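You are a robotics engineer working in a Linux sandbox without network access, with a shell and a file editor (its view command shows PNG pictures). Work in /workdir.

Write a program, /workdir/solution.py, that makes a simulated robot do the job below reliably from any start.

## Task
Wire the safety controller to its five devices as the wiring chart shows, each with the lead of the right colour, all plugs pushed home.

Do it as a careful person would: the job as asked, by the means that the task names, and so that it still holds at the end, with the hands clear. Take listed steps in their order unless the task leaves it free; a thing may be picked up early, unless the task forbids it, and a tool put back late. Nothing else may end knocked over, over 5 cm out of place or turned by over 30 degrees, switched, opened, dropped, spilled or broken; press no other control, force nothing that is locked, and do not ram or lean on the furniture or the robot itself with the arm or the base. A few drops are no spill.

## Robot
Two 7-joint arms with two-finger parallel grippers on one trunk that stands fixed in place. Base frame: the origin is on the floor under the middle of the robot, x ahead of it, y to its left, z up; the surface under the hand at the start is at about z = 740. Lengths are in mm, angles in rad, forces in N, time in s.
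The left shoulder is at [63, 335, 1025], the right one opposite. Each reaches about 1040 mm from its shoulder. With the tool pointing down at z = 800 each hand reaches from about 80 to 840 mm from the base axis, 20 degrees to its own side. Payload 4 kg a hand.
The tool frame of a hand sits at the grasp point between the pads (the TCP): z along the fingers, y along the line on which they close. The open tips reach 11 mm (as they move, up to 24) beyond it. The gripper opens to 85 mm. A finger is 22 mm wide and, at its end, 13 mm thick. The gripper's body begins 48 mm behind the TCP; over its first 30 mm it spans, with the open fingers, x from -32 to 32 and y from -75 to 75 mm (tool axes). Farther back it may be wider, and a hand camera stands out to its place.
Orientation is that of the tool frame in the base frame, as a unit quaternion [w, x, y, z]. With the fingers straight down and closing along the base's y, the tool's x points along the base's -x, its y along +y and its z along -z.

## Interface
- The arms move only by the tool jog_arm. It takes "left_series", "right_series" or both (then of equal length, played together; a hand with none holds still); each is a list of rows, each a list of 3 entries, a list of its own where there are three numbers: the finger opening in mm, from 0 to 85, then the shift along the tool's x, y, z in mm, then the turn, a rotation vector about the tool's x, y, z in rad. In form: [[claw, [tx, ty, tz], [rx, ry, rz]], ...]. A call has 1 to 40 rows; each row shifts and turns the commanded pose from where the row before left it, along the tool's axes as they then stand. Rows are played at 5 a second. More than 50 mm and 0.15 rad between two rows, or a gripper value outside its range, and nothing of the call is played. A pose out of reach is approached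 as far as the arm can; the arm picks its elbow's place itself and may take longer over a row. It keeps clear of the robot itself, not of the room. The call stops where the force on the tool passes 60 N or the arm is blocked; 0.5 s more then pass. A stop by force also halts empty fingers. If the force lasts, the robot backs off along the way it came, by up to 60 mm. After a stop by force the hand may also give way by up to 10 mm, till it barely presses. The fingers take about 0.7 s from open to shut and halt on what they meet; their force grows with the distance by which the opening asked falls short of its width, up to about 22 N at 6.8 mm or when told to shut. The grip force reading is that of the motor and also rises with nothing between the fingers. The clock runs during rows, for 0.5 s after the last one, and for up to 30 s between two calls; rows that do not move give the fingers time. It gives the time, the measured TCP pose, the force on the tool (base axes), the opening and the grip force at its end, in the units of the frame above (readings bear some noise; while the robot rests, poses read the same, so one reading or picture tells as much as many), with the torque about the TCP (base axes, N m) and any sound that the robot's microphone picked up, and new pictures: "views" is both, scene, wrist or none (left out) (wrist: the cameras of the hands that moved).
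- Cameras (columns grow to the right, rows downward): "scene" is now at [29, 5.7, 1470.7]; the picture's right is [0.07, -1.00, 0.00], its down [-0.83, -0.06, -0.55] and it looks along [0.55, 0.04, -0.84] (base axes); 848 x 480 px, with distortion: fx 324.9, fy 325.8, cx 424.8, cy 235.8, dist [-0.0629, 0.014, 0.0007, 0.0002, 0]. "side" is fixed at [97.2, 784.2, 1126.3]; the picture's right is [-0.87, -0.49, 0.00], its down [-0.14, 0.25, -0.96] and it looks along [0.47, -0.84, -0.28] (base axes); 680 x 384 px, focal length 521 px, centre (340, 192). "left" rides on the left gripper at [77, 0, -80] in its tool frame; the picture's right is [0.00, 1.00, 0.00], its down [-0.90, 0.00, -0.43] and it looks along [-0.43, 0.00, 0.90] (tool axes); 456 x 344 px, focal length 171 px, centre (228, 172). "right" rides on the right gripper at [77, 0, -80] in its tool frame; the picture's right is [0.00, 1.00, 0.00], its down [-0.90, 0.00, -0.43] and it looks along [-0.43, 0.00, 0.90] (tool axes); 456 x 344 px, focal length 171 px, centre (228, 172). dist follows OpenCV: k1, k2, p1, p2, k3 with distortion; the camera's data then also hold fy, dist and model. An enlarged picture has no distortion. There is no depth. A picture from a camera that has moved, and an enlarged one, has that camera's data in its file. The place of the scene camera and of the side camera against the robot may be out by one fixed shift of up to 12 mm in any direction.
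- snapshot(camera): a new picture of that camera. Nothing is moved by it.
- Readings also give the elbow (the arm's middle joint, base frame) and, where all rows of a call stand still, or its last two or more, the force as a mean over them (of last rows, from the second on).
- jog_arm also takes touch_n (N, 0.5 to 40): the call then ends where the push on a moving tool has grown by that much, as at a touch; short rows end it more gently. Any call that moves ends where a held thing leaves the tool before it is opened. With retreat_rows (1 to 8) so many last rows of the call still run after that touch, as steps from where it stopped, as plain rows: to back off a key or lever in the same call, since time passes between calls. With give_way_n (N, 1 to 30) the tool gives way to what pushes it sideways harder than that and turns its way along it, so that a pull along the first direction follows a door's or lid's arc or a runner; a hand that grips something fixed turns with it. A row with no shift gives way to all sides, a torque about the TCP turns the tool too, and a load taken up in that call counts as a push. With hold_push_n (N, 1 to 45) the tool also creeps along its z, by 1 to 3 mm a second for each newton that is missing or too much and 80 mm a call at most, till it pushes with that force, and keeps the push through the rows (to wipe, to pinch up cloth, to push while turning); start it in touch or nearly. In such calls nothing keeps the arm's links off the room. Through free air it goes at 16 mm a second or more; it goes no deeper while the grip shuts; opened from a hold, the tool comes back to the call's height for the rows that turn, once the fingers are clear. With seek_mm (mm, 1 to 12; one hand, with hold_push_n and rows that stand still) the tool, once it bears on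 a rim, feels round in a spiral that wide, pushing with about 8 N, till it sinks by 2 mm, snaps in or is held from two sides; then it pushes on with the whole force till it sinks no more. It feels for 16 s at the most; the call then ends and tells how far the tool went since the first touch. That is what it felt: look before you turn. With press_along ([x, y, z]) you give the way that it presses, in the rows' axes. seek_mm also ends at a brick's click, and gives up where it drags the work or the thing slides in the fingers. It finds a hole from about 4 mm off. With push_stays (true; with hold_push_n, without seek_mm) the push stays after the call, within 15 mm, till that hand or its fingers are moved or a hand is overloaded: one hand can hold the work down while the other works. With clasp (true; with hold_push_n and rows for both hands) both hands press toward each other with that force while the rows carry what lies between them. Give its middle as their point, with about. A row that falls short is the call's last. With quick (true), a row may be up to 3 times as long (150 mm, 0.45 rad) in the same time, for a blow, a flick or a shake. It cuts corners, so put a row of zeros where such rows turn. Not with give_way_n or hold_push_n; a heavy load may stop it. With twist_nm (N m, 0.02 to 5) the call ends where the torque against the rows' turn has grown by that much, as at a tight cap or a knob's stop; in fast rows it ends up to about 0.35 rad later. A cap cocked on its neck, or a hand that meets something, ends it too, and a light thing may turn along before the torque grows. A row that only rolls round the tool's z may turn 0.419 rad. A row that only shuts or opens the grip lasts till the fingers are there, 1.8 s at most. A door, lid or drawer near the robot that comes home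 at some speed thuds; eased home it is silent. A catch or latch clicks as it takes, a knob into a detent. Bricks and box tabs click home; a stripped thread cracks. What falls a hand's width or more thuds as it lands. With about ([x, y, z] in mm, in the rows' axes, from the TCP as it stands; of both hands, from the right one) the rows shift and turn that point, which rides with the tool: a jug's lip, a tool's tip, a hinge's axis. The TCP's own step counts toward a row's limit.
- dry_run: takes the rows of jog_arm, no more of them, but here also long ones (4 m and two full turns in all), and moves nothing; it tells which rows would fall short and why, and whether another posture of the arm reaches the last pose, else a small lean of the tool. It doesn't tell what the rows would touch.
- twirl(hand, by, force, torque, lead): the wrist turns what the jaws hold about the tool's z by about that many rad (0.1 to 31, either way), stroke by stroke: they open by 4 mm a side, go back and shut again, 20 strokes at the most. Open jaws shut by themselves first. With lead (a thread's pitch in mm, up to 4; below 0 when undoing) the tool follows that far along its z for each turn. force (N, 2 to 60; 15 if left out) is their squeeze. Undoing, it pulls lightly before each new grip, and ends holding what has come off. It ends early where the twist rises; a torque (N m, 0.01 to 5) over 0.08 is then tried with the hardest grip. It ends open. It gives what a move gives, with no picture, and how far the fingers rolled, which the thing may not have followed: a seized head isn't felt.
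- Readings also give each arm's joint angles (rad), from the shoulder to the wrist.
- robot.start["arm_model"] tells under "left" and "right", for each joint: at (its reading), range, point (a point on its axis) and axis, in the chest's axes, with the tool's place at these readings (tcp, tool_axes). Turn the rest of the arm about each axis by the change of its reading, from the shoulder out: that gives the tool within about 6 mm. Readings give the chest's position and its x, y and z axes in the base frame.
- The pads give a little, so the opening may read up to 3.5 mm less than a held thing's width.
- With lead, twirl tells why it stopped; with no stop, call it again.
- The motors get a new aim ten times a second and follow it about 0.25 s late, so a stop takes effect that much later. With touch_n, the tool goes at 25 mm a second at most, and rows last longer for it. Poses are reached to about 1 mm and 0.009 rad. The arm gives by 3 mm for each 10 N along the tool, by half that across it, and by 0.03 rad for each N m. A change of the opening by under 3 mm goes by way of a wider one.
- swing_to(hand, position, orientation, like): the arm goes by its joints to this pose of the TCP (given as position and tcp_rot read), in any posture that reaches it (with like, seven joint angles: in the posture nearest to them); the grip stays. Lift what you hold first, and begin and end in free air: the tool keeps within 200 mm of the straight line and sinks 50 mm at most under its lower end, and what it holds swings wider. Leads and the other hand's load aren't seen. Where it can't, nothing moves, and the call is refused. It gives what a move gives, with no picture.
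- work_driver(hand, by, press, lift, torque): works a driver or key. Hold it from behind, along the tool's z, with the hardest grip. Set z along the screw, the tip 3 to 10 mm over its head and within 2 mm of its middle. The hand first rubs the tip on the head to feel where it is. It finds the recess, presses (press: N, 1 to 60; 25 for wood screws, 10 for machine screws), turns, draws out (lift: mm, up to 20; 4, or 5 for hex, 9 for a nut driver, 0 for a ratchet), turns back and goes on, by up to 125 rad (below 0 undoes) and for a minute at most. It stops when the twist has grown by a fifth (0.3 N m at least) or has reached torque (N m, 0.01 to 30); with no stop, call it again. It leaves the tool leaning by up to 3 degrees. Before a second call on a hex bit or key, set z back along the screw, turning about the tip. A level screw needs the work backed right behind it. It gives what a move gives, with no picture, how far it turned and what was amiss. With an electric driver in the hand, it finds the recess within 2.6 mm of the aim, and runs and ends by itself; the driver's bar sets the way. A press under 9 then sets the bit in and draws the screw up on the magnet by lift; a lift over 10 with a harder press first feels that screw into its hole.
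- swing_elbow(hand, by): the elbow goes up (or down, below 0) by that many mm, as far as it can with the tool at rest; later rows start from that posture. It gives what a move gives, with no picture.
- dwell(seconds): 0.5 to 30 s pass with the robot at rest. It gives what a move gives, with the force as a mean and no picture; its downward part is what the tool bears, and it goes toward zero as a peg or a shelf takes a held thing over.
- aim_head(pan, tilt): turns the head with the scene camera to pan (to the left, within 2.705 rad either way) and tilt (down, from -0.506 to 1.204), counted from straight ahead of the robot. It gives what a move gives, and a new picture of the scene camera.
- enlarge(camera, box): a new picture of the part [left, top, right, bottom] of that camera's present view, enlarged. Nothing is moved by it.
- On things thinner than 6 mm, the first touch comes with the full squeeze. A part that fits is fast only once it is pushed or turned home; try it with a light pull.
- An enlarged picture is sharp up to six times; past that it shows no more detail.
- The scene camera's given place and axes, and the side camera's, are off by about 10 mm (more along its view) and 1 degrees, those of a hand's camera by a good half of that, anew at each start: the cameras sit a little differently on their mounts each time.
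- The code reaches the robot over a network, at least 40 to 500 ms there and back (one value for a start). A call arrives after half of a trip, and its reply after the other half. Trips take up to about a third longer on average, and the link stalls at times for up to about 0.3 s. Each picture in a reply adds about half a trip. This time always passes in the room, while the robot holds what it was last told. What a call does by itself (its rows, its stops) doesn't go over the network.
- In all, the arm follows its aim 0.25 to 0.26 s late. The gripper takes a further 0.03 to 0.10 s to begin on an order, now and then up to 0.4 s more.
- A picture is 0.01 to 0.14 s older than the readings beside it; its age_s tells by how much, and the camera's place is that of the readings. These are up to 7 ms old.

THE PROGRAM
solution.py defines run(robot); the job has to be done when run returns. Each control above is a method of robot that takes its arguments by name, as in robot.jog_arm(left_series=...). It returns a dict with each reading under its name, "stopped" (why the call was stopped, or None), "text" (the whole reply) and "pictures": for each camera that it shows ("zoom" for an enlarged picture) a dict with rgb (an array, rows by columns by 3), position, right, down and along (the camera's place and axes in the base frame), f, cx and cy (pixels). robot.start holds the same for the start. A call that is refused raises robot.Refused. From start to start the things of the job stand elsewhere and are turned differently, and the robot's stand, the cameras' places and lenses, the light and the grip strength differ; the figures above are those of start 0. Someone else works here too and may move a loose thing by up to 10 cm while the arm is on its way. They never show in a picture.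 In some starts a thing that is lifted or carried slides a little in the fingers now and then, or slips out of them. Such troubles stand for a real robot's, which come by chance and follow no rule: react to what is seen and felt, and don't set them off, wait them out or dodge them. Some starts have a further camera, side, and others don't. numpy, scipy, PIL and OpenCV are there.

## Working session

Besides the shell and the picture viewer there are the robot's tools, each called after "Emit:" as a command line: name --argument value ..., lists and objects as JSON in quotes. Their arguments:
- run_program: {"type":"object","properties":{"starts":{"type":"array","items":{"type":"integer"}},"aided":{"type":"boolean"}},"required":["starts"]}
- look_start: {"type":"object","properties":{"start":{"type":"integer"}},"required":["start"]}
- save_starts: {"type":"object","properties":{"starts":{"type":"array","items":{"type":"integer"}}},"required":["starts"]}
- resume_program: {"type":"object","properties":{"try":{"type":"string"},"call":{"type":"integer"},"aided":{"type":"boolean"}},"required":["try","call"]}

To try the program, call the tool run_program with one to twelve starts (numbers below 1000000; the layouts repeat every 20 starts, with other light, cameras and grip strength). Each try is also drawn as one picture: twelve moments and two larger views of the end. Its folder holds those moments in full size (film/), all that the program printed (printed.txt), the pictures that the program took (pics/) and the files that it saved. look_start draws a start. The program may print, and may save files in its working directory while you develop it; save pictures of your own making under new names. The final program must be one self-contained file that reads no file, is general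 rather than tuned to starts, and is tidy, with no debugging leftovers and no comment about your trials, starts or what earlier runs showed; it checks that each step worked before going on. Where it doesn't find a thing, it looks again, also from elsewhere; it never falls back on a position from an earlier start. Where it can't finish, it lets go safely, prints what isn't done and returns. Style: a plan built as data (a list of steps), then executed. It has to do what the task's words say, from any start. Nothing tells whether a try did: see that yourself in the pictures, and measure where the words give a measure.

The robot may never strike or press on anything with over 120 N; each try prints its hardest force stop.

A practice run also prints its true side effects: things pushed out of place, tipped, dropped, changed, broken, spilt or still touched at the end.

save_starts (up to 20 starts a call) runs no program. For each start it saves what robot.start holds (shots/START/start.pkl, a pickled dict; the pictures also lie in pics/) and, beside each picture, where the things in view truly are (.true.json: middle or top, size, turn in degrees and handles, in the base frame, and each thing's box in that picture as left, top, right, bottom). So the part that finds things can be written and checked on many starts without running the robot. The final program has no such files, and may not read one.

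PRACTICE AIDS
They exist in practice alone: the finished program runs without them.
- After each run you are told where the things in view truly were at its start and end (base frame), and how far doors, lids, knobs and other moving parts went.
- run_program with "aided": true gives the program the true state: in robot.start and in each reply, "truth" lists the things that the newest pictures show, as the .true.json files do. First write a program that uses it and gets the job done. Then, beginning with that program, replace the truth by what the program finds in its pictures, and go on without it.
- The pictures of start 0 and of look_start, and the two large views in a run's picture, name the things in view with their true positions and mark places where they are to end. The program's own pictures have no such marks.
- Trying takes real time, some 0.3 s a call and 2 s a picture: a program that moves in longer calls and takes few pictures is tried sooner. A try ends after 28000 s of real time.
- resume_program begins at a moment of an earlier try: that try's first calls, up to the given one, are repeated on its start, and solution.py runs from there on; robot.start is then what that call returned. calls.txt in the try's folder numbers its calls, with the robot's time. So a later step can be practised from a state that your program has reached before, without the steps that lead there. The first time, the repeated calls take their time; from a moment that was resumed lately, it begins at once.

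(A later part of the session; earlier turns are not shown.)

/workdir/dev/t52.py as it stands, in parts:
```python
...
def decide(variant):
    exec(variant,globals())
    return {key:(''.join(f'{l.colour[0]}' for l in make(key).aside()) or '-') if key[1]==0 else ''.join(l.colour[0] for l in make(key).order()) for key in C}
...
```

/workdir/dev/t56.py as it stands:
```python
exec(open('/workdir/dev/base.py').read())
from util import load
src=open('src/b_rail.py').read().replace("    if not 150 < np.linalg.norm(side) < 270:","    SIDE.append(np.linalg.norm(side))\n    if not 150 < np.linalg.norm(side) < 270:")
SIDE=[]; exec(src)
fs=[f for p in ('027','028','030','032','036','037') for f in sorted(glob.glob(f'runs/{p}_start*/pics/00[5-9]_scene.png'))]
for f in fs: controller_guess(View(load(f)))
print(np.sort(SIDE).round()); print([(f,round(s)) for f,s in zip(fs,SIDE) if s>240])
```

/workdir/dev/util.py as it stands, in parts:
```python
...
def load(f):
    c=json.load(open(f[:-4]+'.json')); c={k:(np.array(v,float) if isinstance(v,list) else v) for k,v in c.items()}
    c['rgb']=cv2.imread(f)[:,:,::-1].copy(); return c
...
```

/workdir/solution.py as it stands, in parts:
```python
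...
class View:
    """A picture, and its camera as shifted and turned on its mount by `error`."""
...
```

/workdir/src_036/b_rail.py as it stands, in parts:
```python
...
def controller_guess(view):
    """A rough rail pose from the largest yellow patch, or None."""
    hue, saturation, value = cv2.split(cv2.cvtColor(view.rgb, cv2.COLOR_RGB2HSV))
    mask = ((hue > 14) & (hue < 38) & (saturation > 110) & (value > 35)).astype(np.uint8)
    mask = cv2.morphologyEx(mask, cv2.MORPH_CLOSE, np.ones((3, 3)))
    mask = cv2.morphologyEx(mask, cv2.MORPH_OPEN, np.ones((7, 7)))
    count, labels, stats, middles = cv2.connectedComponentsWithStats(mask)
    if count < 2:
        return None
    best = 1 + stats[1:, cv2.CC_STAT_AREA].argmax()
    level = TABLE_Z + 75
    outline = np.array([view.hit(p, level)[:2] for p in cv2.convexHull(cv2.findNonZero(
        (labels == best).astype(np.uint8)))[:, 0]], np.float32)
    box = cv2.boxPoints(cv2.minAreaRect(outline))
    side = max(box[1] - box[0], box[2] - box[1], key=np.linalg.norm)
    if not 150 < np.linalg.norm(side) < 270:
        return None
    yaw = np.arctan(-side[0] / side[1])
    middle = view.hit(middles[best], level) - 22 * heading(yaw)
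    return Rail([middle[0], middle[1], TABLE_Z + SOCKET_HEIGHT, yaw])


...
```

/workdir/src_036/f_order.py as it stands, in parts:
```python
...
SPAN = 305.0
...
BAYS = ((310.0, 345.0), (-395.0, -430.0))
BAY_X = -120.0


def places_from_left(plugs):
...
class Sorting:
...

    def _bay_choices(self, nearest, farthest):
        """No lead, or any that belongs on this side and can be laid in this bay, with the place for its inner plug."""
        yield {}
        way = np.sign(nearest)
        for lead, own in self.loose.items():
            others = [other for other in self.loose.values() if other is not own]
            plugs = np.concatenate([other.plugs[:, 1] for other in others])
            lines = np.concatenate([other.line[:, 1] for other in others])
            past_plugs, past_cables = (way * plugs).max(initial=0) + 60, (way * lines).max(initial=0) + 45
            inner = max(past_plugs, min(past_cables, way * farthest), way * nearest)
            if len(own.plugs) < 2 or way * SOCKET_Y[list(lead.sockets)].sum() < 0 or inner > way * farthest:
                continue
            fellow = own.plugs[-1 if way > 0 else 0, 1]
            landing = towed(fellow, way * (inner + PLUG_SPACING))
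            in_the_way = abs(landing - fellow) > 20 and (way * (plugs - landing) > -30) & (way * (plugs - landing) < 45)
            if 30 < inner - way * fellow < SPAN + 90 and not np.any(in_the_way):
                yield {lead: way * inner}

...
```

```bash
cd /workdir && cat src/g_job.py
```

```text
# ---------------------------------------------------------------- the job

Step = namedtuple("Step", "text action arguments")
# How a plug is carried: by way of which places along the rail, and how high above the table.
Route = namedtuple("Route", "detour height")

HEAD_POSES = ((0.0, 0.9), (0.15, 0.8), (-0.15, 1.0))
# Views of the sockets for the left hand, mirrored for the right: place in the rail frame, yaw, pitch.
SURVEY_POSES = (((-140, 70, 130), 0.0, 0.55), ((-90, 100, 75), -0.6, 0.45), ((-90, 30, 75), 0.5, 0.45),
                ((-110, 80, 40), 0.0, 0.8), ((-60, 120, 60), 0.0, 0.2))
# Views of a plug, the steepest first: the tool's place ahead of it, its height over the sockets, its pitch.
LOOK_POSES = ((20, 165, 0.0), (-15, 140, 0.0), (-45, 120, 0.1), (-80, 100, 0.2))
INSPECTIONS = (("left", (0, 1)), ("left", (2, 3, 4)), ("right", (5, 6, 7)), ("right", (8, 9)))
SEARCH_PLACES = [np.array(place, float) for place in product((-90, -230), (330, 130, -70, -270, -430))]
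FAINT_PLUG = 0.35
CLEAR_PLUG = 0.62
ATTEMPTS = 9
SORTING_ATTEMPTS = 4
WITHDRAWAL = 115.0
BETWEEN_PLUGS = 22.0
ROUNDS = 4


class Job:
    def __init__(self, robot):
        self.robot = robot
        self.hands = {side: Hand(robot, side) for side in SIDES}
        self.survey = self.head_picture = None
        self.leads = []
        self.seated = {}
        self.pressed = set()
        self.failures = {colour: [] for colour in COLOURS}
        self.doubts = []

    @property
    def rail(self):
        return self.survey.rail

    def use(self, side):
        """The hand of that side, with the other one out of its way."""
        for hand in self.hands.values():
            if hand.side != side:
                hand.park()
        return self.hands.get(side)

    def clear_hands(self):
        self.use(None)

    def let_go(self):
        for hand in self.hands.values():
            if not hand.parked:
                with suppress(Trouble, self.robot.Refused):
                    hand.withdraw(BY_PLUG.opening, -hand.aim_axes[:, 2], WITHDRAWAL)

    # Looking

    def enlarged(self, camera, view, points):
        uv = view.project(points)
        box = np.concatenate([np.clip(uv.min(0), 0, view.size - 20), np.clip(uv.max(0), 20, view.size)])
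        return self.robot.enlarge(camera=camera, box=[int(v) for v in box.round()])["pictures"]["zoom"]

    def head_view(self, points):
        self.clear_hands()
        return self.survey.view("scene", self.enlarged("scene", self.survey.view("scene", self.head_picture), points))

    def find_rail(self, pan, tilt):
        self.head_picture = self.robot.aim_head(pan=pan, tilt=tilt)["pictures"]["scene"]
        guess = controller_guess(View(self.head_picture))
        if guess is None:
            raise Trouble("the controller is not in sight")
        self.survey = Survey(guess)
        self.survey.add("scene", self.head_view(guess.corners([0, 50], [-380, 300], [-50, 90])).picture)
        if not self.survey.shots:
            raise Trouble("the sockets are not in sight")

    def measure_rail(self):
        for side, sign in SIDES.items():
            hand = self.use(side)
            for (x, y, z), yaw, pitch in SURVEY_POSES:
                hand.travel(self.rail.point(x, sign * y - 30, z), tool_axes(sign * yaw, pitch), rest=2, views="wrist")
                self.survey.add(side, hand.reply["pictures"][side])
        self.survey.polish()
        log('rail', self.rail.pose * [1, 1, 1, 57.3], self.survey.misfit, [''.join(map(str, f)) for _, _, f in self.survey.shots])  # DEV
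        keep('survey', dict(full=self.head_picture, shots=self.survey.shots, errors=self.survey.errors, pose=self.rail.pose))  # DEV
        if self.survey.misfit > 1.5 or min(len(self.survey.sightings(side)) for side in SIDES) < 2:
            raise Trouble("the views of the sockets don't agree")

    def study_chart(self):
        chart = self.head_view(chart_plane(self.rail, *np.meshgrid([300.0, -370], [-40.0, 300])).reshape(-1, 3))
        faces = self.head_view(self.rail.corners([0], [-350, 270], [-50, 50]))
        self.leads = read_chart(chart, faces, self.rail)

    def overview(self):
        """Plan views of the table and of the sockets' level."""
        rail = self.rail
        views = [self.head_view(np.concatenate([rail.corners([-345, 10], ys, [-50]), rail.corners([0], ys, [35])]))
                 for ys in ([-70, 450], [-530, -10])]
        keep('over', dict(pics=[v.picture for v in views]))  # DEV
        return Ground(views, rail, (-345, 10), (-530, 450)), Ground(views, rail, (-120, 15), (-345, 265), level=0.0)

    def loose_count(self, lead):
        return sum(socket not in self.seated for socket in lead.sockets)

    def loose_plugs(self, ground, lead):
        return ground.rough_plugs(lead.colour)[:self.loose_count(lead)] if self.loose_count(lead) else []

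    def view_from_above(self, place, side, xs, ys, level):
        """An enlarged view of that part of a level, by the hand of that side if it reaches; None if neither does."""
        rail = self.rail
        for (ahead, height, pitch), arm in product(LOOK_POSES, sorted(SIDES, key=lambda arm: arm != side)):
            position = rail.point(place[0] + ahead, place[1], height)
            if leeway(arm, position, rail.yaw, pitch) > 0:
                hand = self.use(arm)
                hand.opening = 0.0
                hand.travel(position, tool_axes(rail.yaw, pitch), rest=2, views="wrist")
                whole = self.survey.view(arm, hand.reply["pictures"][arm])
                self.last_arm = arm  # DEV
                return self.survey.view(arm, self.enlarged(arm, whole, rail.corners(xs, ys, [level])))
        return None

    def gaps(self):
        """{socket: how far its plug stands out} for the plugs that were put in and can be made out from above."""
        gaps = {}
        for side, sockets in INSPECTIONS:
            filled, y = [k for k in sockets if k in self.seated], round(SOCKET_Y[list(sockets)].mean())
            area = (-120, 15), (y - 110, y + 110)
            view = filled and self.view_from_above((-30, y), side, *area, level=0.0)
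            if view:
                ground = Ground([view], self.rail, *area, level=0.0)
                keep('gap', dict(side=self.last_arm, pic=view.picture, area=area, seated=dict(self.seated), sockets=sockets))  # DEV
                gaps.update({k: ground.plug_in_socket(self.seated[k], k) for k in filled})
        log('  gaps', gaps)  # DEV
        return {socket: gap for socket, gap in gaps.items() if gap is not None}

    def believes(self, plug):
        """A faint plug may be a knot or a gleam: each attempt that was made on it counts against it."""
        attempts = sum(np.linalg.norm(plug.place - place) < 35 for place in self.doubts)
        return plug.place[0] < -10 and plug.score > min(FAINT_PLUG + 0.12 * attempts, CLEAR_PLUG)

    def look_from_above(self, colour, place, side):
        """The best loose plug of that colour around the place, or None."""
        rail, (x, y) = self.rail, np.round(place)
        xs, ys = (x - 165, min(x + 85, 10)), (y - 150, y + 150)
        view = self.view_from_above(place, side, xs, ys, LYING)
        if view is None:
            return None
        ground = Ground([view], rail, xs, ys)
        seated = [rail.point(SEATED_AT, SOCKET_Y[k], 0.0) for k, name in self.seated.items() if name == colour]
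        in_sockets = [rail.local(view.hit(view.project(point), rail.table + PLUG_HALF))[:2] for point in seated]
        plugs = [plug for plug in ground.plugs(colour, place, 140.0) if self.believes(plug)
                 and all(np.linalg.norm(plug.place - seen) > 14 for seen in in_sockets)]
        keep('near', dict(side=self.last_arm, pic=view.picture, xs=xs, ys=ys, colour=colour, place=place, seated=dict(self.seated), failures=list(self.failures[colour])))  # DEV
        log('  look', self.last_arm, place, [(p.place, round(p.yaw, 2), round(p.score, 2)) for p in plugs])  # DEV
        if not plugs:
            return None
        plug = max(plugs, key=lambda plug: plug.score - np.linalg.norm(plug.place - place) / 120)
        return Spot(ground, plug, rail, self.seated, self.failures[colour])

    def places_to_look(self, lead, goal, plugs):
        """Of the overview's likeliest plugs the one on the goal's side, till none is left; then all over the table."""
        while plugs:
            plug = (max if goal.leftmost else min)(plugs[:self.loose_count(lead)], key=lambda plug: plug.place[1])
            plugs = [other for other in plugs if other is not plug]
            yield plug.place, plug.yaw
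        yield from ((place, 0.0) for place in SEARCH_PLACES)

    def find_plug(self, lead, goal, plugs):
        """A close view of the plug for this goal."""
        for place, yaw in self.places_to_look(lead, goal, plugs):
            side = max(SIDES, key=lambda arm: carrying_leeway(self.rail, arm, place, yaw, goal))
            spot = self.look_from_above(lead.colour, place, side)
            if spot and np.linalg.norm(spot.plug.place - place) > 35:
                spot = self.look_from_above(lead.colour, spot.plug.place, side)
            if spot:
                return spot
        self.doubts.clear()
        raise NotFound(f"no loose {lead.colour} plug is in sight")

    # Handling

    def take_hold(self, hand, hold):
        """Comes down with the fingers shut, so that they pass between the cables, and opens just above the lead.

        If a finger lands on something, it opens wider.
        """
        position, axes = tool_pose(self.rail, hold)
        hand.opening = 0.0
        hand.travel(position + 75 * UP, axes, step=25)
        hand.move(position + (hold.grip.entry - hold.gap) * UP, step=6, touch_n=5)
        hand.grip(hold.grip.opening)
        if hand.move(position, step=4, touch_n=5) and hand.position[2] > position[2] + 2.5:
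            log('  wider', hand.position - position)  # DEV
            hand.move(position + (hold.grip.entry - hold.gap + 2) * UP, step=6)
            hand.grip(hold.grip.opening + 14)
            hand.move(position, step=4, touch_n=5)
        log('  down', hand.position - position)  # DEV
        if hand.position[2] - position[2] + hold.gap > 10:
            raise Trouble("a finger landed on something")
        hand.grip(0.0)
        if not hold.grip.widths[0] < hand.width < hold.grip.widths[1]:
            raise Trouble(f"the fingers closed to {hand.width} mm")

    def put_down(self, hand, position, axes, grip):
        if hand.aim[2] > position[2] + 20:
            hand.follow([(np.append(position[:2], hand.aim[2]), axes), (position + 15 * UP, axes)], step=20, touch_n=7)
        hand.move(np.append(hand.aim[:2], position[2]), step=4, touch_n=5)
        hand.withdraw(grip.opening + 8, UP, WITHDRAWAL)

    def drawing_path(self, way):
        poses = [] if way.end is way.hold else [tool_pose(self.rail, hold) for hold in (way.hold, way.end)]
        return [(position + way.hold.grip.lift * UP, axes) for position, axes in poses]

    def draw(self, hand, way):
        """Draws the lead out low, beneath the cables that hang from the sockets."""
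        path = self.drawing_path(way)
        stopped = path and hand.follow(path, step=10, touch_n=4)
        if stopped or not way.carries:
            self.put_down(hand, *tool_pose(self.rail, way.end), way.hold.grip)
        if stopped:
            raise Trouble("the lead caught on something")

    def seat(self, socket, plug_in_tool=np.array([0, 0, 20.0])):
        """The tool's pose when the plug that it holds is home."""
        axes = tool_axes(self.rail.yaw, BY_PLUG.pitch)
        return self.rail.point(SEATED_AT + GRIP_AT, SOCKET_Y[socket], 0.0) - axes @ plug_in_tool, axes

    def destination(self, way, goal, **held):
        if goal.socket is None:
            return tool_pose(self.rail, way.hold._replace(place=np.array([BAY_X, goal.y]), yaw=0.0))
        return self.seat(goal.socket, **held)

    def carry_path(self, way, route, end, axes):
        """Up and towards the rail, so that no cable goes taut, across above the other leads, and down again."""
        rail = self.rail
        start, start_axes = tool_pose(rail, way.end)
        (x, y, _), (end_x, end_y, _) = rail.local(start), rail.local(end)
        level = route.height + FINGER_TIP - SOCKET_HEIGHT
        return ([(start + 50 * UP, start_axes),
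                 (rail.point(max(x - 20, min(x + 90, -105)), y + np.clip(end_y - y, -35, 35), level), start_axes)]
                + [(rail.point(end_x - 45, stop, level), axes) for stop in (*route.detour, end_y)]
                + [(end - 22 * rail.axes[:, 0] + 30 * UP, axes)])

    def carry(self, hand, way, path):
        """Takes the plug along the path; where its lead catches, the plug is laid back."""
        stopped = hand.follow(path, step=20, touch_n=4)
        if hand.width < BY_PLUG.widths[0] - 3:
            raise Slipped("the plug slipped out of the fingers")
        if stopped:
            self.put_down(hand, *tool_pose(self.rail, way.end), BY_PLUG)
            raise Trouble("the lead caught on something")

    def push_home(self, hand, socket):
        """Pushes till the plug snaps in. One that sticks is rocked about the socket's mouth, and then tried afresh."""
        start, axes, mouth, inward = hand.aim, hand.aim_axes, self.rail.socket(socket), self.rail.axes[:, 0]
        for _ in range(2):
            snapped = hand.press(inward, 18, hand.still(2), seek_mm=5)
            log('  depth', self.rail.local(hand.position) - self.rail.local(start), snapped)  # DEV
            nose_up = 1 if hand.position[2] > start[2] else -1
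            for tilt in (0.0, 0.1, 0.1, -0.2, -0.1):
                if not snapped:
                    rock = turn(-nose_up * tilt * self.rail.axes[:, 1])
                    rows = hand.rows([(mouth + rock @ (hand.aim - mouth), rock @ hand.aim_axes)], 10, 0.03)
                    snapped = hand.press(inward, 22, rows + hand.still(3))
                    log('  rock', tilt * nose_up, self.rail.local(hand.position) - self.rail.local(start), snapped)  # DEV
            hand.press(inward, 1, hand.still(5))
            if snapped:
                return True
            hand.move(hand.aim - 22 * inward, step=5)
            hand.move(start + ((hand.aim - start) @ inward) * inward, axes, step=5)
        return False

    def leave_plug(self, hand, colour, socket):
        self.seated[socket] = colour
        hand.withdraw(BETWEEN_PLUGS, -hand.aim_axes[:, 2], WITHDRAWAL)

    def finish_plug(self, hand, colour, socket, spare_pose):
        """Pushes the plug home and leaves it there, or else lays it down at the spare pose."""
        if not self.push_home(hand, socket):
            self.seated.pop(socket, None)
            hand.move(hand.aim - 20 * self.rail.axes[:, 0] + 60 * UP, step=15, touch_n=7)
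            self.put_down(hand, *spare_pose, BY_PLUG)
            raise Trouble("the plug did not snap in")
        self.leave_plug(hand, colour, socket)

    def deliver(self, hand, way, route, colour, goal):
        """Takes the plug that the hand has just gripped to its goal."""
        held = hand.axes.T @ (self.rail.point(*way.hold.place, LYING) - hand.position) * [1, 0, 1]
        end, axes = self.destination(way, goal, plug_in_tool=held)
        self.draw(hand, way)
        self.carry(hand, way, self.carry_path(way, route, end, axes))
        if goal.socket is None:
            self.put_down(hand, end, axes, BY_PLUG)
        elif hand.move(end - 17 * self.rail.axes[:, 0], step=6, rest=1, touch_n=8):
            hand.move(end - 45 * self.rail.axes[:, 0] + 60 * UP, step=12, touch_n=7)
            self.put_down(hand, *tool_pose(self.rail, way.end), BY_PLUG)
            raise Trouble("something is in the way at the socket")
        else:
            self.finish_plug(hand, colour, goal.socket, tool_pose(self.rail, way.end))

    def press_home(self, colour, socket, gap):
        """Grips a plug that seems to stand out of its socket and pushes it home, unless it withstands a light pull."""
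        seat, axes = self.seat(socket, np.array([0, 0, 16.0]))
        hand = self.use(max(SIDES, key=lambda arm: leeway(arm, seat, self.rail.yaw, BY_PLUG.pitch)))
        position = seat - max(gap, 0.0) * self.rail.axes[:, 0]
        hand.opening = BETWEEN_PLUGS
        hand.travel(position - 110 * axes[:, 2], axes)
        hand.move(position, step=8, touch_n=5)
        hand.grip(0.0)
        if not BY_PLUG.widths[0] < hand.width < BY_PLUG.widths[1]:
            raise Trouble(f"the fingers closed to {hand.width} mm")
        log('  pressed', colour, socket, gap)  # DEV
        if hand.move(hand.aim - 7 * self.rail.axes[:, 0], step=1, touch_n=6):
            self.leave_plug(hand, colour, socket)
        else:
            spare = self.rail.point(-130.0, SOCKET_Y[socket], FINGER_TIP + 3 - SOCKET_HEIGHT)
            self.finish_plug(hand, colour, socket, (spare, axes))
        self.pressed.add(socket)

    def routes(self, spot, lead, goal, plugs):
        """The routes for carrying the plug, the best first. A low one disturbs least the leads that cross its cable."""
        begun = goal.socket is None or any(k in self.seated for k in lead.sockets)
        heights = [LOW_CARRY] if spot.threaded else [CARRY_HEIGHTS[begun], LOW_CARRY]
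        finished = [other for other in self.leads if all(k in self.seated for k in other.sockets)]
        beyond = None if begun or len(plugs) < 2 else towing_goal(places_from_left(plugs[:2]), goal, finished)
        return [Route(*route) for route in product([()] if beyond is None else [(beyond,), ()], heights)]

    def best_way(self, spot, goal, routes, shifts):
        """The cheapest way that the arm can really go, and the route for carrying the plug."""
        for way in spot.ways(goal, shifts)[:10]:
            hand, (start, axes) = self.use(way.side), tool_pose(self.rail, way.hold)
            path = [(start + 75 * UP, axes), (start, axes)] + self.drawing_path(way)
            if not way.carries and hand.reaches(path):
                return way, None
            for route in routes if way.carries else ():
                end = self.destination(way, goal)
                if hand.reaches(path + self.carry_path(way, route, *end) + [end]):
                    return way, route
        raise Trouble(f"the {spot.plug.colour} plug is out of reach")

    def bring(self, lead, goal, attempts):
        """Takes one plug of the lead to its goal, after shifting it to a better place where need be."""
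        shifts, spot, way = 0, None, None
        for _ in range(attempts):
            try:
                if spot is None:
                    table, sockets = self.overview()
                    gap = None if goal.socket is None else sockets.plug_in_socket(lead.colour, goal.socket)
                    if gap is not None:
                        return self.press_home(lead.colour, goal.socket, gap)
                    plugs = table.rough_plugs(lead.colour)[:4]
                    spot = self.find_plug(lead, goal, plugs)
                if spot.plug.score < CLEAR_PLUG:
                    self.doubts.append(spot.plug.place)
                way, route = self.best_way(spot, goal, self.routes(spot, lead, goal, plugs), shifts)
                log('==', lead.colour, goal.socket, spot.plug.place.round(), '%.2f' % spot.plug.yaw, 'Carry' if way.carries else 'Shift', way.side[0], '%.1f' % way.cost, 'plug' if way.hold.grip is BY_PLUG else 'nose' if way.hold.grip is BY_NOSE else 'rake' if way.hold.grip is AS_A_RAKE else 'cable%d' % np.linalg.norm(way.hold.place - spot.plug.place), way.hold.gap, ('h%d' % route.height + ''.join(' via%d' % v for v in route.detour)) if route else '', (way.end.place - way.hold.place, '%.2f' % (way.end.yaw - way.hold.yaw)) if way.end is not way.hold else '')  # DEV
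                hand = self.use(way.side)
                self.take_hold(hand, way.hold)
                if way.carries:
                    return self.deliver(hand, way, route, lead.colour, goal)
                shifts += 1
                self.draw(hand, way)
                spot, way = self.look_from_above(lead.colour, (way.plug_place + spot.plug.place) / 2, way.side), None
            except NotFound:
                raise
            except Trouble as trouble:
                log('  trouble', trouble)  # DEV
                print(f"Setback with the {lead.colour} lead: {trouble}.")
                if way and not isinstance(trouble, Slipped):
                    self.failures[lead.colour].append(way.hold.place)
                spot = way = None
                self.let_go()
                if goal.socket in self.seated:
                    return None
        raise Trouble("the plug could not be brought there")

    # Planning

    def looking_plan(self, head_pose):
        return [Step("take the hands out of view", self.clear_hands, ()),
                Step("find the controller and the devices", self.find_rail, head_pose),
                Step("measure the sockets", self.measure_rail, ()),
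                Step("read the chart", self.study_chart, ())]

    def sorting(self):
        table = self.overview()[0]
        return Sorting(self.leads, {lead: lying(table, self.loose_plugs(table, lead)) for lead in self.leads}, table)

    def sorting_plan(self):
        """The steps that move leads away from where the others will come to hang."""
        aside = self.sorting().aside()
        log('order aside', {lead.colour: int(y) for lead, y in aside.items()})  # DEV
        return [Step(f"lay the {lead.colour} lead aside", self.bring, (lead, goal, SORTING_ATTEMPTS))
                for lead, inner in aside.items() for goal in bay_goals(inner)]

    def wiring_plan(self):
        """The steps that are still needed, going by a fresh look at the sockets and the table."""
        for socket in sockets_seen(self.head_view(self.rail.corners([0], [-350, 270], [-50, 50])), self.rail, 3):
            log('  empty', socket) if socket in self.seated else None  # DEV
            self.seated.pop(socket, None)
            self.pressed.discard(socket)
        plan = [Step(f"press the {self.seated[socket]} plug home", self.press_home, (self.seated[socket], socket, gap))
                for socket, gap in self.gaps().items() if gap > (6.0 if socket in self.pressed else 2.6)]
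        sorting = self.sorting()
        for lead in sorting.order():
            for goal in socket_goals(lead, sorting.loose[lead].plugs):
                if goal.socket not in self.seated:
                    where = "the controller" if goal.socket in PORTS else "its device"
                    plan.append(Step(f"plug the {lead.colour} lead into {where}", self.bring, (lead, goal, ATTEMPTS)))
        log('order', [s.text.split()[2][0] + str(getattr(s.arguments[1], 'socket', '!')) for s in plan])  # DEV
        return plan


def carry_out(job, plan):
    """Runs the steps in turn; returns whether all of them worked."""
    worked = True
    for step in plan:
        try:
            step.action(*step.arguments)
        except (Trouble, job.robot.Refused) as trouble:
            log('  FAILED', step.text, trouble)  # DEV
            print(f"Could not {step.text} this time: {trouble}.")
            job.let_go()
            worked = False
    return worked


def insist(job, plan):
    """Runs steps that depend on each other, each twice at the most; returns whether it got through."""
    return all(carry_out(job, [step]) or carry_out(job, [step]) for step in plan)


def run(robot):
    job = Job(robot)
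    try:
        if not any(insist(job, job.looking_plan(head_pose)) for head_pose in HEAD_POSES):
            raise Trouble("without the sockets and the chart no lead can be plugged in")
        carry_out(job, job.sorting_plan())
        plan = job.wiring_plan()
        for _ in range(ROUNDS):
            if plan:
                carry_out(job, plan)
                plan = job.wiring_plan()
        for step in plan:
            print(f"Not done: {step.text}.")
        if not plan:
            print("All five leads are wired and their plugs are home.")
    except (Trouble, robot.Refused) as trouble:
        print(f"The wiring is not finished: {trouble}.")
        job.let_go()
    insist(job, [Step("take the hands clear", job.clear_hands, ())])
```

```bash
cd /workdir && cat src/d_chart.py src/e_hand.py src/f_holds.py; cat dev/t52.py
```

```text
# ---------------------------------------------------------------- the chart

Lead = namedtuple("Lead", "colour sockets")
CHART_SCALE = 2


def chart_plane(rail, y, height):
    """Points on the plane in which the chart leans behind the rail."""
    return rail.point(100 + 0.4 * height, y, 30 + 0.92 * height)


def glyph(grey):
    """The character in the middle of a patch, brought to a standard size."""
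    grey = blurred(grey.astype(np.float32), 0.8)
    ink = np.abs(grey - np.median(grey))
    _, labels, stats, _ = cv2.connectedComponentsWithStats((ink > 0.5 * np.percentile(ink, 97)).astype(np.uint8))
    rows, columns = grey.shape
    central = np.bincount(labels[rows // 4:-rows // 4, columns // 4:-columns // 4].ravel(), minlength=2)
    best = 1 + central[1:].argmax()
    left, top, width, height = stats[min(best, len(stats) - 1), :4]
    shape = cv2.resize((labels == best)[top:top + height, left:left + width].astype(np.float32), (20, 24),
                       interpolation=cv2.INTER_AREA)
    shape = blurred(shape, 0.8).ravel()
    return (shape - shape.mean()) / (np.linalg.norm(shape - shape.mean()) + 1e-6)


def matched(likeness, least, what):
    """Pairs each row with a column of its own."""
    rows, columns = linear_sum_assignment(-likeness)
    if likeness[rows, columns].min() < least:
        raise Trouble(f"the {what} on the chart can't be made out")
    return columns


def read_chart(chart_view, face_view, rail):
    """The leads, each with its port and its device's socket, matched by the characters printed on them."""
    grid = np.meshgrid(np.arange(330, -400, -1 / CHART_SCALE), np.arange(300, -40, -1 / CHART_SCALE))
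    chart = chart_view.sample(chart_plane(rail, *grid))
    light, tint = log_colour(blurred(chart, 1.0))
    yellow = cv2.morphologyEx((colour_shares(tint)["yellow"] > 0.5).astype(np.uint8), cv2.MORPH_CLOSE, np.ones((3, 3)))
    outlines = cv2.findContours(yellow, cv2.RETR_EXTERNAL, cv2.CHAIN_APPROX_SIMPLE)[0]
    solid = cv2.morphologyEx(cv2.drawContours(yellow, outlines, -1, 1, -1), cv2.MORPH_OPEN, np.ones((41, 41)))
    _, _, stats, middles = cv2.connectedComponentsWithStats(solid)
    tags = middles[(np.abs(stats[:, 2:4] / CHART_SCALE - [49, 35]) < [12, 9]).all(1)]
    tags = tags[np.argsort(tags[:, 1])][:5]
    if len(tags) < 5 or np.ptp(np.diff(tags[:, 1])) > 8 * CHART_SCALE:
        raise Trouble("the rows of the chart are not in sight")
    unit = np.ptp(tags[:, 1]) / 4 / 46

    def patch(picture, tag, right, down, half_width, half_height):
        return cv2.getRectSubPix(picture, (int(2 * half_width * unit), int(2 * half_height * unit)),
                                 tuple(tag + unit * np.array([right, down])))

    def mean_tint(tag, right, down):
        return np.array([np.median(patch(tint[..., i].copy(), tag, right, down, 8, 2.5)) for i in (0, 1)])

    bars = colour_shares(np.array([mean_tint(tag, 170, 0) - mean_tint(tag, 170, -15) for tag in tags]))
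    bars["white"] = 1 - np.max(list(bars.values()), axis=0)
    colours = matched(np.array([bars[name] for name in COLOURS]).T, 0.5, "colours")

    def sockets_named(sockets, right, z, half_height, what):
        printed = [glyph(patch(np.exp(light), tag, right, 0, 16, 16)) for tag in tags]
        labels = [glyph(face_picture(face_view, rail, SOCKET_Y[k], z, 13, half_height)) for k in sockets]
        likeness = np.array(printed) @ np.array(labels).T
        log(what, np.diag(likeness[:, linear_sum_assignment(-likeness)[1]]).min().round(2), np.sort(likeness, 1)[:, -2].max().round(2))  # DEV
        return [sockets[i] for i in matched(likeness, 0.6, what)]

    ports = sockets_named(PORTS, 0, 21, 9, "letters")
    devices = sockets_named(DEVICES, 210, -27, 13, "numbers")
    return [Lead(COLOURS[i], tuple(sorted(pair))) for i, *pair in zip(colours, ports, devices)]


# ---------------------------------------------------------------- the hands

ELBOW_OUT = [-0.9, 0.6, -1.5, 1.7, 0.6, 1.45, 2.3]
PARK = np.array([330.0, 460.0, 1080.0])
OPEN = 85.0
SHOULDER = np.array([63.0, 335.0, 1025.0])
WRIST_BEHIND_TCP = 310.0
WRIST_REACH = 722.0
FINGER_TIP = 24.0
FINGER_HALF_WIDTH = 11.0
# The gripper along the tool's z: z, extent on the camera's side, extent on the other side, half its span.
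HULL = np.array([(-140, 100, 48, 76), (-62, 100, 38, 76), (-48, 34, 34, 72), (-32, 20, 20, 49),
                 (-15, 14, 14, 35), (FINGER_TIP, 11, 11, 26)])


def leeway(side, points, yaw, pitch):
    """By how many mm an arm can do better than put its tool there; below zero it can't."""
    yaw = yaw * SIDES[side] + 0 * points[..., 0]
    offset = points * [1, SIDES[side], 1] - SHOULDER
    fingers = np.stack([np.sin(pitch) * np.cos(yaw), np.sin(pitch) * np.sin(yaw), 0 * yaw - np.cos(pitch)], -1)
    inmost = np.maximum(-1.0, np.arctan2(offset[..., 1], offset[..., 0]) - 0.7)
    return np.minimum(WRIST_REACH - np.linalg.norm(offset - WRIST_BEHIND_TCP * fingers, axis=-1),
                      150 * np.minimum(yaw - inmost, 2.9 - yaw))


def clashes(position, axes, solids, margin=4.0):
    """Whether any of the solid points lies within the gripper."""
    x, y, z = ((solids - position) @ axes).T
    behind, ahead, span = (np.interp(z, HULL[:, 0], extent) + margin for extent in HULL[:, 1:].T)
    return bool(((z < FINGER_TIP) & (x < behind) & (-x < ahead) & (np.abs(y) < span)).any())


class Hand:
    """One arm. `aim` and `aim_axes` are where its tool would rest with no load on it."""

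    def __init__(self, robot, side):
        self.robot, self.side = robot, side
        self.reply = robot.start
        self.aim, self.aim_axes = self.position, self.axes
        self.opening = min(self.width, OPEN)
        self.parked = False

    @property
    def position(self):
        return np.array(self.reply[f"{self.side}_position"], float)

    @property
    def axes(self):
        return Rotation.from_quat(np.roll(self.reply[f"{self.side}_tcp_rot"], -1)).as_matrix()

    @property
    def width(self):
        return self.reply[f"{self.side}_width"]

    @property
    def force(self):
        return np.array(self.reply[f"{self.side}_ft_force"], float)

    def rows(self, path, step, turn_step):
        """Rows that lead from the present aim through the poses of the path."""
        rows, position, axes = [], self.aim, self.aim_axes
        for goal, goal_axes in path:
            shift, spin = goal - position, turn_between(axes, goal_axes)
            count = int(np.ceil(max(1, np.linalg.norm(shift) / step, np.linalg.norm(spin) / turn_step)))
            for i in range(count):
                now = axes @ turn(spin * i / count)
                rows.append([float(self.opening), (now.T @ shift / count).tolist(), (spin / count).tolist()])
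            position, axes = goal, goal_axes
        return rows

    def still(self, count):
        return [[float(self.opening), [0.0] * 3, [0.0] * 3]] * count

    def reaches(self, path):
        rows = self.rows(path, 150, 0.8)[:40]
        text = self.robot.dry_run(**{f"{self.side}_series": rows})["text"]
        log('  dry', self.side, text[:150])  # DEV
        return text.startswith("every")

    def play(self, rows, **options):
        """Plays rows; returns why they were stopped, or None."""
        self.parked = False
        for first in range(0, len(rows), 40):
            self.reply = self.robot.jog_arm(**{f"{self.side}_series": rows[first:first + 40]}, **options)
            log('     ', self.side, 't', self.reply['clock'], 'p', self.position, 'F', self.reply[self.side + '_ft_force'], 'w', self.width, self.reply['stopped'], [l for l in self.reply['text'].split('\n') if l.startswith('heard')], options.get('touch_n', ''))  # DEV
            if self.reply["stopped"]:
                self.aim, self.aim_axes = self.position, self.axes
                return self.reply["stopped"]
        return None

    def follow(self, path, step=40, rest=0, **options):
        rows = self.rows(path, step, min(0.12, step / 150)) + self.still(rest)
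        self.aim, self.aim_axes = path[-1]
        return self.play(rows, **options)

    def move(self, position, axes=None, **options):
        return self.follow([(position, self.aim_axes if axes is None else axes)], **options)

    def travel(self, position, axes=None, **options):
        """A move through free air that has to arrive."""
        for _ in range(3):
            stopped = self.move(position, axes, **options)
            if not stopped:
                return
            if "left the tool" not in stopped:
                break
        raise Trouble(f"the {self.side} hand was stopped: {stopped}")

    def grip(self, opening):
        self.opening = opening
        self.play(self.still(4))

    def press(self, way, force, rows, **options):
        """Plays rows while pushing that way; returns whether a plug was heard to snap in."""
        self.play(rows, hold_push_n=force, press_along=(self.aim_axes.T @ way).tolist(), **options)
        self.aim, self.aim_axes = self.position, self.axes
        return any(line.startswith("heard") and "snap" in line for line in self.reply["text"].splitlines())

    def withdraw(self, opening, way, distance):
        """Lets go and backs off, giving slack to any cable that rides on the fingers; ends with them shut and empty."""
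        goal = self.aim + distance * way
        for _ in range(6):
            if self.opening != opening:
                self.grip(opening)
            stopped = self.move(goal, step=15, rest=3, touch_n=3)
            pull = self.force * [1, 1, 0]
            if stopped or np.linalg.norm(self.force) > 2.2:
                before = self.aim
                self.move(before + 30 * pull / max(np.linalg.norm(pull), 1.5), step=10, touch_n=5)
                goal = goal + self.aim - before
                continue
            self.grip(0.0)
            if self.width < 1.0:
                return
            opening, goal = opening + 8, goal + 20 * way
        raise Trouble(f"a cable clings to the {self.side} hand")

    def park(self):
        """Takes the hand out of the head's view, with the elbow out so that the wrist can turn both ways."""
        if self.parked:
            return
        position, axes = PARK * [1, SIDES[self.side], 1], tool_axes(0.2 * SIDES[self.side], 0.0)
        self.travel(position, axes)
        orientation = np.roll(Rotation.from_matrix(axes).as_quat(), 1)
        try:
            self.reply = self.robot.swing_to(hand=self.side, position=position.tolist(),
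                                             orientation=orientation.tolist(), like=ELBOW_OUT)
        except self.robot.Refused:
            self.aim, self.aim_axes = self.position, self.axes
        self.parked = True


# ---------------------------------------------------------------- where to take hold

# How a lead is gripped: the tool's pitch, the opening, the tips' height while still shut, the lift, the widths held.
Grip = namedtuple("Grip", "pitch opening entry lift widths")
BY_PLUG = Grip(0.25, 26.0, 18.5, 8.0, (14.0, 18.0))
BY_NOSE = Grip(0.05, 20.0, 18.5, 8.0, (4.0, 18.0))
BY_CABLE = Grip(0.05, 16.0, 11.0, 8.0, (1.5, 7.5))
AS_A_RAKE = Grip(0.25, 0.0, 18.5, 0.0, (-2.0, 1.0))

Hold = namedtuple("Hold", "cost grip place yaw gap")
# A hand takes hold and draws the lead along the table to `end`; then it carries the plug on or lets go.
Way = namedtuple("Way", "cost side hold end plug_place carries")

# Discs that have to be free: along, across, radius.
OVER_PLUG = np.array([(-38, 0, 6), (-28, 0, 8), (-18, 0, 12), (-8, 0, 16), (0, 0, 16), (10, 0, 12), (24, 0, 8)], float)
ON_PLUG = np.array([(s, 0, 5) for s in range(-26, 27, 4)], float)
SHUT_FINGERS = np.array([(-3, 0, 15), (3, 0, 15)], float)
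CARRY_HEIGHTS = (120.0, 160.0)
LOW_CARRY = 90.0
RAKE_STROKE = 40.0


def open_fingers(grip):
    return np.array([(s, side * (grip.opening / 2 + 6.5), 8) for s in (-5, 5) for side in (-1, 1)])


def tool_pose(rail, hold):
    """Where the tool stands to grip there, with the finger tips hold.gap above the table."""
    axes, pitch = tool_axes(rail.yaw + hold.yaw, hold.grip.pitch), hold.grip.pitch
    depth = FINGER_TIP - (PLUG_HALF - hold.gap - FINGER_HALF_WIDTH * np.sin(pitch)) / np.cos(pitch)
    return rail.point(*hold.place, LYING) - depth * axes[:, 2], axes


def carrying_leeway(rail, side, place, yaw, goal):
    """An arm's leeway for lifting a plug that lies so and taking it to the goal."""
    lifted = rail.point(place[..., 0] - 15, place[..., 1], 80.0)
    seated = rail.point(SEATED_AT, goal.y, 20.0)
    return np.minimum(leeway(side, lifted, rail.yaw + yaw, BY_PLUG.pitch),
                      leeway(side, seated, rail.yaw, BY_PLUG.pitch))


class Spot:
    """A loose plug seen from above, and the room that everything else leaves around it."""

    def __init__(self, ground, plug, rail, seated, failures):
        self.ground, self.plug, self.rail, self.failures = ground, plug, rail, failures
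        self.cable = ground.trace(plug, 190.0)
        own = self._body(plug, 23) | ground.stroke(self.cable, 11)
        there = {name: cv2.morphologyEx((share > 0.5).astype(np.uint8), cv2.MORPH_OPEN, disc(3)) > 0
                 for name, share in ground.cable.items()}
        noses = np.zeros_like(own)
        for other in (other for colour in COLOURS for other in ground.plugs(colour, plug.place, 150.0)):
            if other.score > 0.45 and np.linalg.norm(other.place - plug.place) > 10:
                there["white"] |= self._body(other, 16) & (other.colour == "white")
                noses |= self._body(other, 9, (12, 24))
        there["white"] &= ~self._body(plug, 23)
        there[plug.colour] &= ~own
        anything = np.any([noses, *there.values()], axis=0)
        plugs = (cv2.morphologyEx(anything.astype(np.uint8), cv2.MORPH_OPEN, disc(13)) > 0) | noses
        hanging = np.any([there[name] & (name in seated.values()) for name in there], axis=0)
        self.room, self.room_from_plugs, self.room_from_hanging = (
            cv2.distanceTransform((~taken & ground.seen).astype(np.uint8), cv2.DIST_L2, 5)
            for taken in (anything, plugs, hanging))
        self.threaded = ground.at(self.room_from_hanging, self.cable[:20]).min() < 4
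        self.anchors = [(SEATED_AT - NOSE_TIP, SOCKET_Y[k]) for k, name in seated.items() if name == plug.colour]
        self.solids = np.concatenate(
            [rail.corners([-4], np.arange(-370, 300, 15), np.arange(-50, 85, 15))]
            + [rail.corners([-52, -40, -25, -10], SOCKET_Y[k] + np.array([-6, 6]), [-8, 8]) for k in seated])

    def _body(self, plug, width, ends=(-20, 22)):
        return self.ground.stroke(placed(np.outer(ends, [1.0, 0.0]), plug.place, plug.yaw), width)

    def _crowding(self, room, discs, place, yaw, margin=0.0):
        """How deep anything reaches into the discs."""
        return (discs[:, 2] + margin - self.ground.at(room, placed(discs, place, yaw))).max(-1).clip(0)

    def _tried(self, place):
        return sum(8 * np.exp(-((place - failed) ** 2).sum(-1) / 14 ** 2) for failed in self.failures)

    def _plug_hold(self):
        place, yaw = self.plug.place + GRIP_AT * heading(self.plug.yaw)[:2], self.plug.yaw
        pads = open_fingers(BY_PLUG)
        cost = (2 * self._crowding(self.room_from_hanging, SHUT_FINGERS, place, yaw)
                + 3 * self._crowding(self.room_from_plugs, pads, place, yaw)
                + 2 * self._crowding(self.room, ON_PLUG[3:-5], self.plug.place, yaw))
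        gap = 6.5 if self._crowding(self.room, pads, place, yaw) > 0 else 1.5
        return Hold(cost + self._tried(place), BY_PLUG, place, yaw, gap)

    def _thin_holds(self):
        """Holds that only serve to shift the plug: by its nose, and all along its cable."""
        holds = [Hold(4.0, BY_NOSE, self.plug.place + (NOSE_TIP - 2) * heading(self.plug.yaw)[:2], self.plug.yaw, 1.5)]
        for i in range(3, len(self.cable) - 2, 2):
            dx, dy = self.cable[i - 2] - self.cable[i + 2]
            holds.append(Hold(1 + 0.15 * (i - 3), BY_CABLE, self.cable[i], np.arctan2(dy, dx), 0.5))
        return [hold._replace(cost=hold.cost + self._tried(hold.place)
                              + 2 * self._crowding(self.room, SHUT_FINGERS, hold.place, hold.yaw)
                              + self._crowding(self.room, open_fingers(hold.grip), hold.place, hold.yaw))
                for hold in holds]

    def _fits(self, hold):
        return not clashes(*tool_pose(self.rail, hold), self.solids)

    def ways(self, goal, shifts):
        """The ways to get the plug to the goal or to a better place, cheapest first, after so many shifts."""
        body, plug = self._plug_hold(), self.plug
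        cost = (body.cost + self._crowding(self.room_from_hanging, OVER_PLUG, plug.place, plug.yaw)
                + self._crowding(self.room, ON_PLUG, plug.place, plug.yaw))
        spare = {side: carrying_leeway(self.rail, side, plug.place, plug.yaw, goal) for side in SIDES}
        ways = [Way(cost + np.exp(-spare[side] / 30), side, body, body, plug.place, True) for side in SIDES
                if spare[side] > -15 and self._fits(body)]
        holds = [body, *self._thin_holds()]
        holds += [hold._replace(yaw=wrapped(hold.yaw + np.pi)) for hold in holds]
        for (hold, carries), side in product([(body, True)] + [(hold, False) for hold in holds], SIDES):
            if self._leeway(side, hold, hold.place, hold.yaw) > 0 and self._fits(hold):
                ways += self._drawn(hold, side, goal, carries, shifts)
        return sorted([*ways, *self._raked()], key=lambda way: way.cost)

    def _leeway(self, side, hold, place, yaw):
        return leeway(side, self.rail.point(place[..., 0], place[..., 1], 30.0), self.rail.yaw + yaw, hold.grip.pitch)

    def _raked(self):
        """Ways for shut fingers to rake out a lead that lies along the rail, too near it for the gripper's width."""
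        body = placed(ON_PLUG[:, :2], self.plug.place, self.plug.yaw)
        own = np.concatenate([body, self.cable])
        for point, behind in product([*body[:7:2], *self.cable[2::2]], (20.0, 25.0)):
            track = point + np.outer(np.linspace(behind, -RAKE_STROKE, 12), [1.0, 0.0])
            if point[0] > -95 and cdist(track[:1], body).min() > 22 and cdist(track[:1], own).min() > 17:
                holds = [Hold(0.0, AS_A_RAKE, place, 0.0, 1.0) for place in track]
                cost = (15 + 0.05 * np.linalg.norm(point - body[2]) + self._tried(track[0])
                        + 2 * self._crowding(self.room, SHUT_FINGERS, track[0], 0.0)
                        + self._crowding(self.room_from_hanging, SHUT_FINGERS, track, 0.0).max())
                side = max(SIDES, key=lambda arm: self._leeway(arm, holds[0], track[0], 0.0))
                if all(map(self._fits, holds[:4])):
                    yield Way(cost, side, holds[0], holds[-1], self.plug.place - [RAKE_STROKE, 0], False)

    def _drawn(self, hold, side, goal, carries, shifts):
        """The best way to draw the lead from this hold. A lead that is let go springs part of the way back."""
        lever = self.plug.place - hold.place
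        slack = max(0.0, np.linalg.norm(lever) - 50) / 100
        spins = np.clip(-self.plug.yaw * np.array([0, 0.5, 1]), -2.0, 2.0) if slack < 0.3 else [0.0]
        moves = np.array(list(product(range(-130, 51, 10), range(-120, 121, 10), spins)))
        step, spin = moves[:, :2], moves[:, 2]
        length = np.linalg.norm(step, axis=1)
        arms = [side] if carries else SIDES

        def plug_place(part):
            return placed(lever[None], hold.place + part * step, part * spin)[:, 0]

        def awkward(part):
            place, yaw = plug_place(part), self.plug.yaw + part * spin
            spare = np.max([carrying_leeway(self.rail, arm, place, yaw, goal) for arm in arms], 0)
            cost = 0.7 * self._crowding(self.room, OVER_PLUG, place, yaw, 4.0 if carries else 9.0)
            cost += 0.2 * (20 - spare).clip(0, 200) + 30 * (np.abs(yaw) - np.pi / 2).clip(0)
            if not carries:
                x, y = place.T
                cost += 0.15 * (x + 95).clip(0) + 0.3 * (-270 - x).clip(0) + 0.15 * (np.abs(y + 40) - 400).clip(0)
            return cost

        trailing = -heading(np.arctan2(lever[1], lever[0]))[:2]
        astray = np.linalg.norm(step - (step @ trailing).clip(0)[:, None] * trailing, axis=1)
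        track = hold.place + np.linspace(0.2, 1, 12)[:, None] * step[:, None]
        clearance = np.minimum.accumulate(self.ground.at(self.room_from_hanging, track), axis=-1)
        cost = (hold.cost + 0.3 * abs(hold.yaw) + 0.015 * length + np.abs(spin)
                + 0.25 * slack * astray + self._tried(plug_place(1.0))
                + 0.5 * (14 - clearance[:, -1]).clip(0) + 0.3 * length * (clearance < 8).mean(-1)
                + 0.5 * (18 - self.ground.at(self.room_from_plugs, track).min(-1)).clip(0))
        for anchor in self.anchors:
            tether = CABLE_LENGTH + NOSE_TIP - np.linalg.norm(lever) - 90
            cost += 0.5 * (np.linalg.norm(hold.place + step - anchor, axis=1) - tether).clip(0)
        if carries:
            cost += 1 + awkward(1.0)
        else:
            cost += (2 + 2 * shifts + 0.75 * awkward(1.0) + 0.25 * awkward(0.6)
                     + 0.15 * (min(35 + 30 * shifts, 120) - length - 30 * np.abs(spin)).clip(0))
        useful = (length + 50 * np.abs(spin) > 9) & (self._leeway(side, hold, hold.place + step, hold.yaw + spin) > 0)
        for i in np.flatnonzero(useful)[np.argsort(cost[useful])][:20]:
            passed = [hold._replace(place=hold.place + part * step[i], yaw=hold.yaw + part * spin[i])
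                      for part in (1.0, 0.7, 0.35)]
            if all(map(self._fits, passed)):
                return [Way(cost[i], side, hold, passed[0], plug_place(1.0)[i], carries)]
        return []
exec(open('/workdir/dev/t51.py').read().split("if __name__")[0])
import os
cache='dev/sortcache.pkl'
C=ld(cache) if os.path.exists(cache) else {}
runs=[os.path.basename(r) for p in ('027','028','030','031','036') for r in sorted(glob.glob(f'runs/{p}_start*'))]
for r in runs:
    for i,(f,l) in enumerate(states(r)[:2]):
        if (r,i) in C: continue
        t=table(r,f)
        loose={lead:lying(t,t.rough_plugs(lead.colour)[:2]) for lead in LEADS}
        S=Sorting(LEADS,loose,t)
        C[r,i]=({tuple(k):tuple(v) for k,v in loose.items()},{(tuple(a),tuple(b)):v for (a,b),v in S.beneath.items()})
pickle.dump(C,open(cache,'wb'))
def make(key):
    S=Sorting.__new__(Sorting); S.leads=LEADS
    S.loose={l:Lying(*C[key][0][tuple(l)]) for l in LEADS}; S.beneath={(Lead(*a),Lead(*b)):v for (a,b),v in C[key][1].items()}
    return S
src=open('src/f_order.py').read()
def decide(variant):
    exec(variant,globals())
    return {key:(''.join(f'{l.colour[0]}' for l in make(key).aside()) or '-') if key[1]==0 else ''.join(l.colour[0] for l in make(key).order()) for key in C}
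if __name__=='__main__':
    res=[decide(src.replace('else 0.8)',f'else {v})')) for v in (0.8,1.0,1.2,1.5)]
    for lay in range(20):
        for r in runs:
            if int(r.split('start')[1])%20==lay:
                row=[f"{d[r,0]}/{d[r,1]}" for d in res]
                if len(set(row))>1: print(lay,r,row)
```

```bash
cd /workdir && python - <<'E'
import re
p='src/b_rail.py'; s=open(p).read()
s=s.replace("cv2.MORPH_OPEN, np.ones((7, 7)))\n    count","cv2.MORPH_OPEN, np.ones((13, 13)))\n    count"); open(p,'w').write(s)
p='src/f_order.py'; s=open(p).read()
s=s.replace("""BAY_X = -120.0
""","""BAY_X = -120.0
TABLE_EDGE_X = -325.0
""")
s=s.replace('''    def _bay_choices(self, nearest, farthest):''','''    def _linked(self, lead):
        """Whether it goes over the table's edge together with another lead, so that they may be linked out of sight."""
        at_edge = {other: own.line[own.line[:, 0] < TABLE_EDGE_X] for other, own in self.loose.items()}
        own = at_edge.pop(lead)
        return cdist(own, np.concatenate(list(at_edge.values()))).min(initial=np.inf) < 20

    def _bay_choices(self, nearest, farthest):''')
s=s.replace("""            if 30 < inner - way * fellow < SPAN + 90 and not np.any(in_the_way):""","""            if 30 < inner - way * fellow < SPAN + 90 and not np.any(in_the_way) and not self._linked(lead):""")
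open(p,'w').write(s)
E
./build.sh; python dev/t56.py; cat > dev/t58.py <<'E'
exec(open("/workdir/dev/t52.py").read().rsplit("if __name__",1)[0])
old=decide(open('src_036/f_order.py').read()); new=decide(open('src/f_order.py').read())
for k in old:
    if old[k]!=new[k]: print(k,old[k],new[k])
print(len(old))
E
python dev/t58.py
```

```text
[190. 190. 192. 193. 193. 193. 194. 195. 195. 196. 196. 196. 196. 196. 197. 197. 197. 198. 199. 199. 199. 199. 199. 199. 199. 200. 200. 200. 200. 200. 200. 201. 201. 202. 202. 202. 202. 203. 203.
 203. 203. 204. 204. 204. 204. 204. 204. 205. 205. 205. 205. 205. 205. 206. 206. 206. 206. 207. 207. 208. 208. 213. 213. 214. 216.]
[]
('027_start106', 0) w -
('028_start126', 0) w -
('028_start146', 0) w -
('030_start166', 0) w -
('036_start226', 0) w -
('036_start246', 0) w -
('036_start266', 0) w -
('036_start286', 0) w -
('036_start306', 0) w -
('036_start326', 0) w -
('036_start346', 0) w -
('036_start366', 0) w -
94
```

```bash
cd /workdir && cat > dev/t59.py <<'E'
exec(open('/workdir/dev/base.py').read())
from util import load
fs=[f for f in sorted(glob.glob('runs/0*_start*/pics/00[5-9]_scene.png'))]
out={}
for name,path in (('old','src_036/b_rail.py'),('new','src/b_rail.py')):
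    exec(open(path).read())
    out[name]=[controller_guess(View(load(f))) for f in fs]
d=np.array([a.pose-b.pose for a,b in zip(out['old'],out['new']) if a and b])
print(len(fs),'none old',sum(a is None for a in out['old']),'none new',sum(a is None for a in out['new']))
print(np.abs(d).max(0), np.abs(d).mean(0))
print('yaw old',np.round(np.percentile([a.yaw for a in out['old'] if a],[0,5,50,95,100]),3))
print('yaw new',np.round(np.percentile([a.yaw for a in out['new'] if a],[0,5,50,95,100]),3))
E
python dev/t59.py; ./build.sh final; awk 'length>120' solution.py; python dev/unused.py; wc -l solution.py; grep -n "DEV\|log(\|keep(" solution.py; cp -r src src_038; cp solution.py solution_038.py
```

```text
117 none old 1 none new 0
[5.8 6.9 0.  0. ] [0.6 0.7 0.  0. ]
yaw old [-0. -0. -0.  0.  0.]
yaw new [-0. -0.  0.  0.  0.]
unused: ['_', '__init__', 'run']
undefined: set()
1482 solution.py
20:DEVICES = (0, 1, 7, 8, 9)
318:    r, g, b = np.moveaxis(np.log(rgb + np.float32(6)), -1, 0)
325:    return ridge / (0.8 * (np.log(261.0) - light + ridge)).clip(0.04, 0.15)
444:        outward = -np.array(np.gradient(np.log(blurred(long, 8.0) + 1e-3)))
558:    devices = sockets_named(DEVICES, 210, -27, 13, "numbers")
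```

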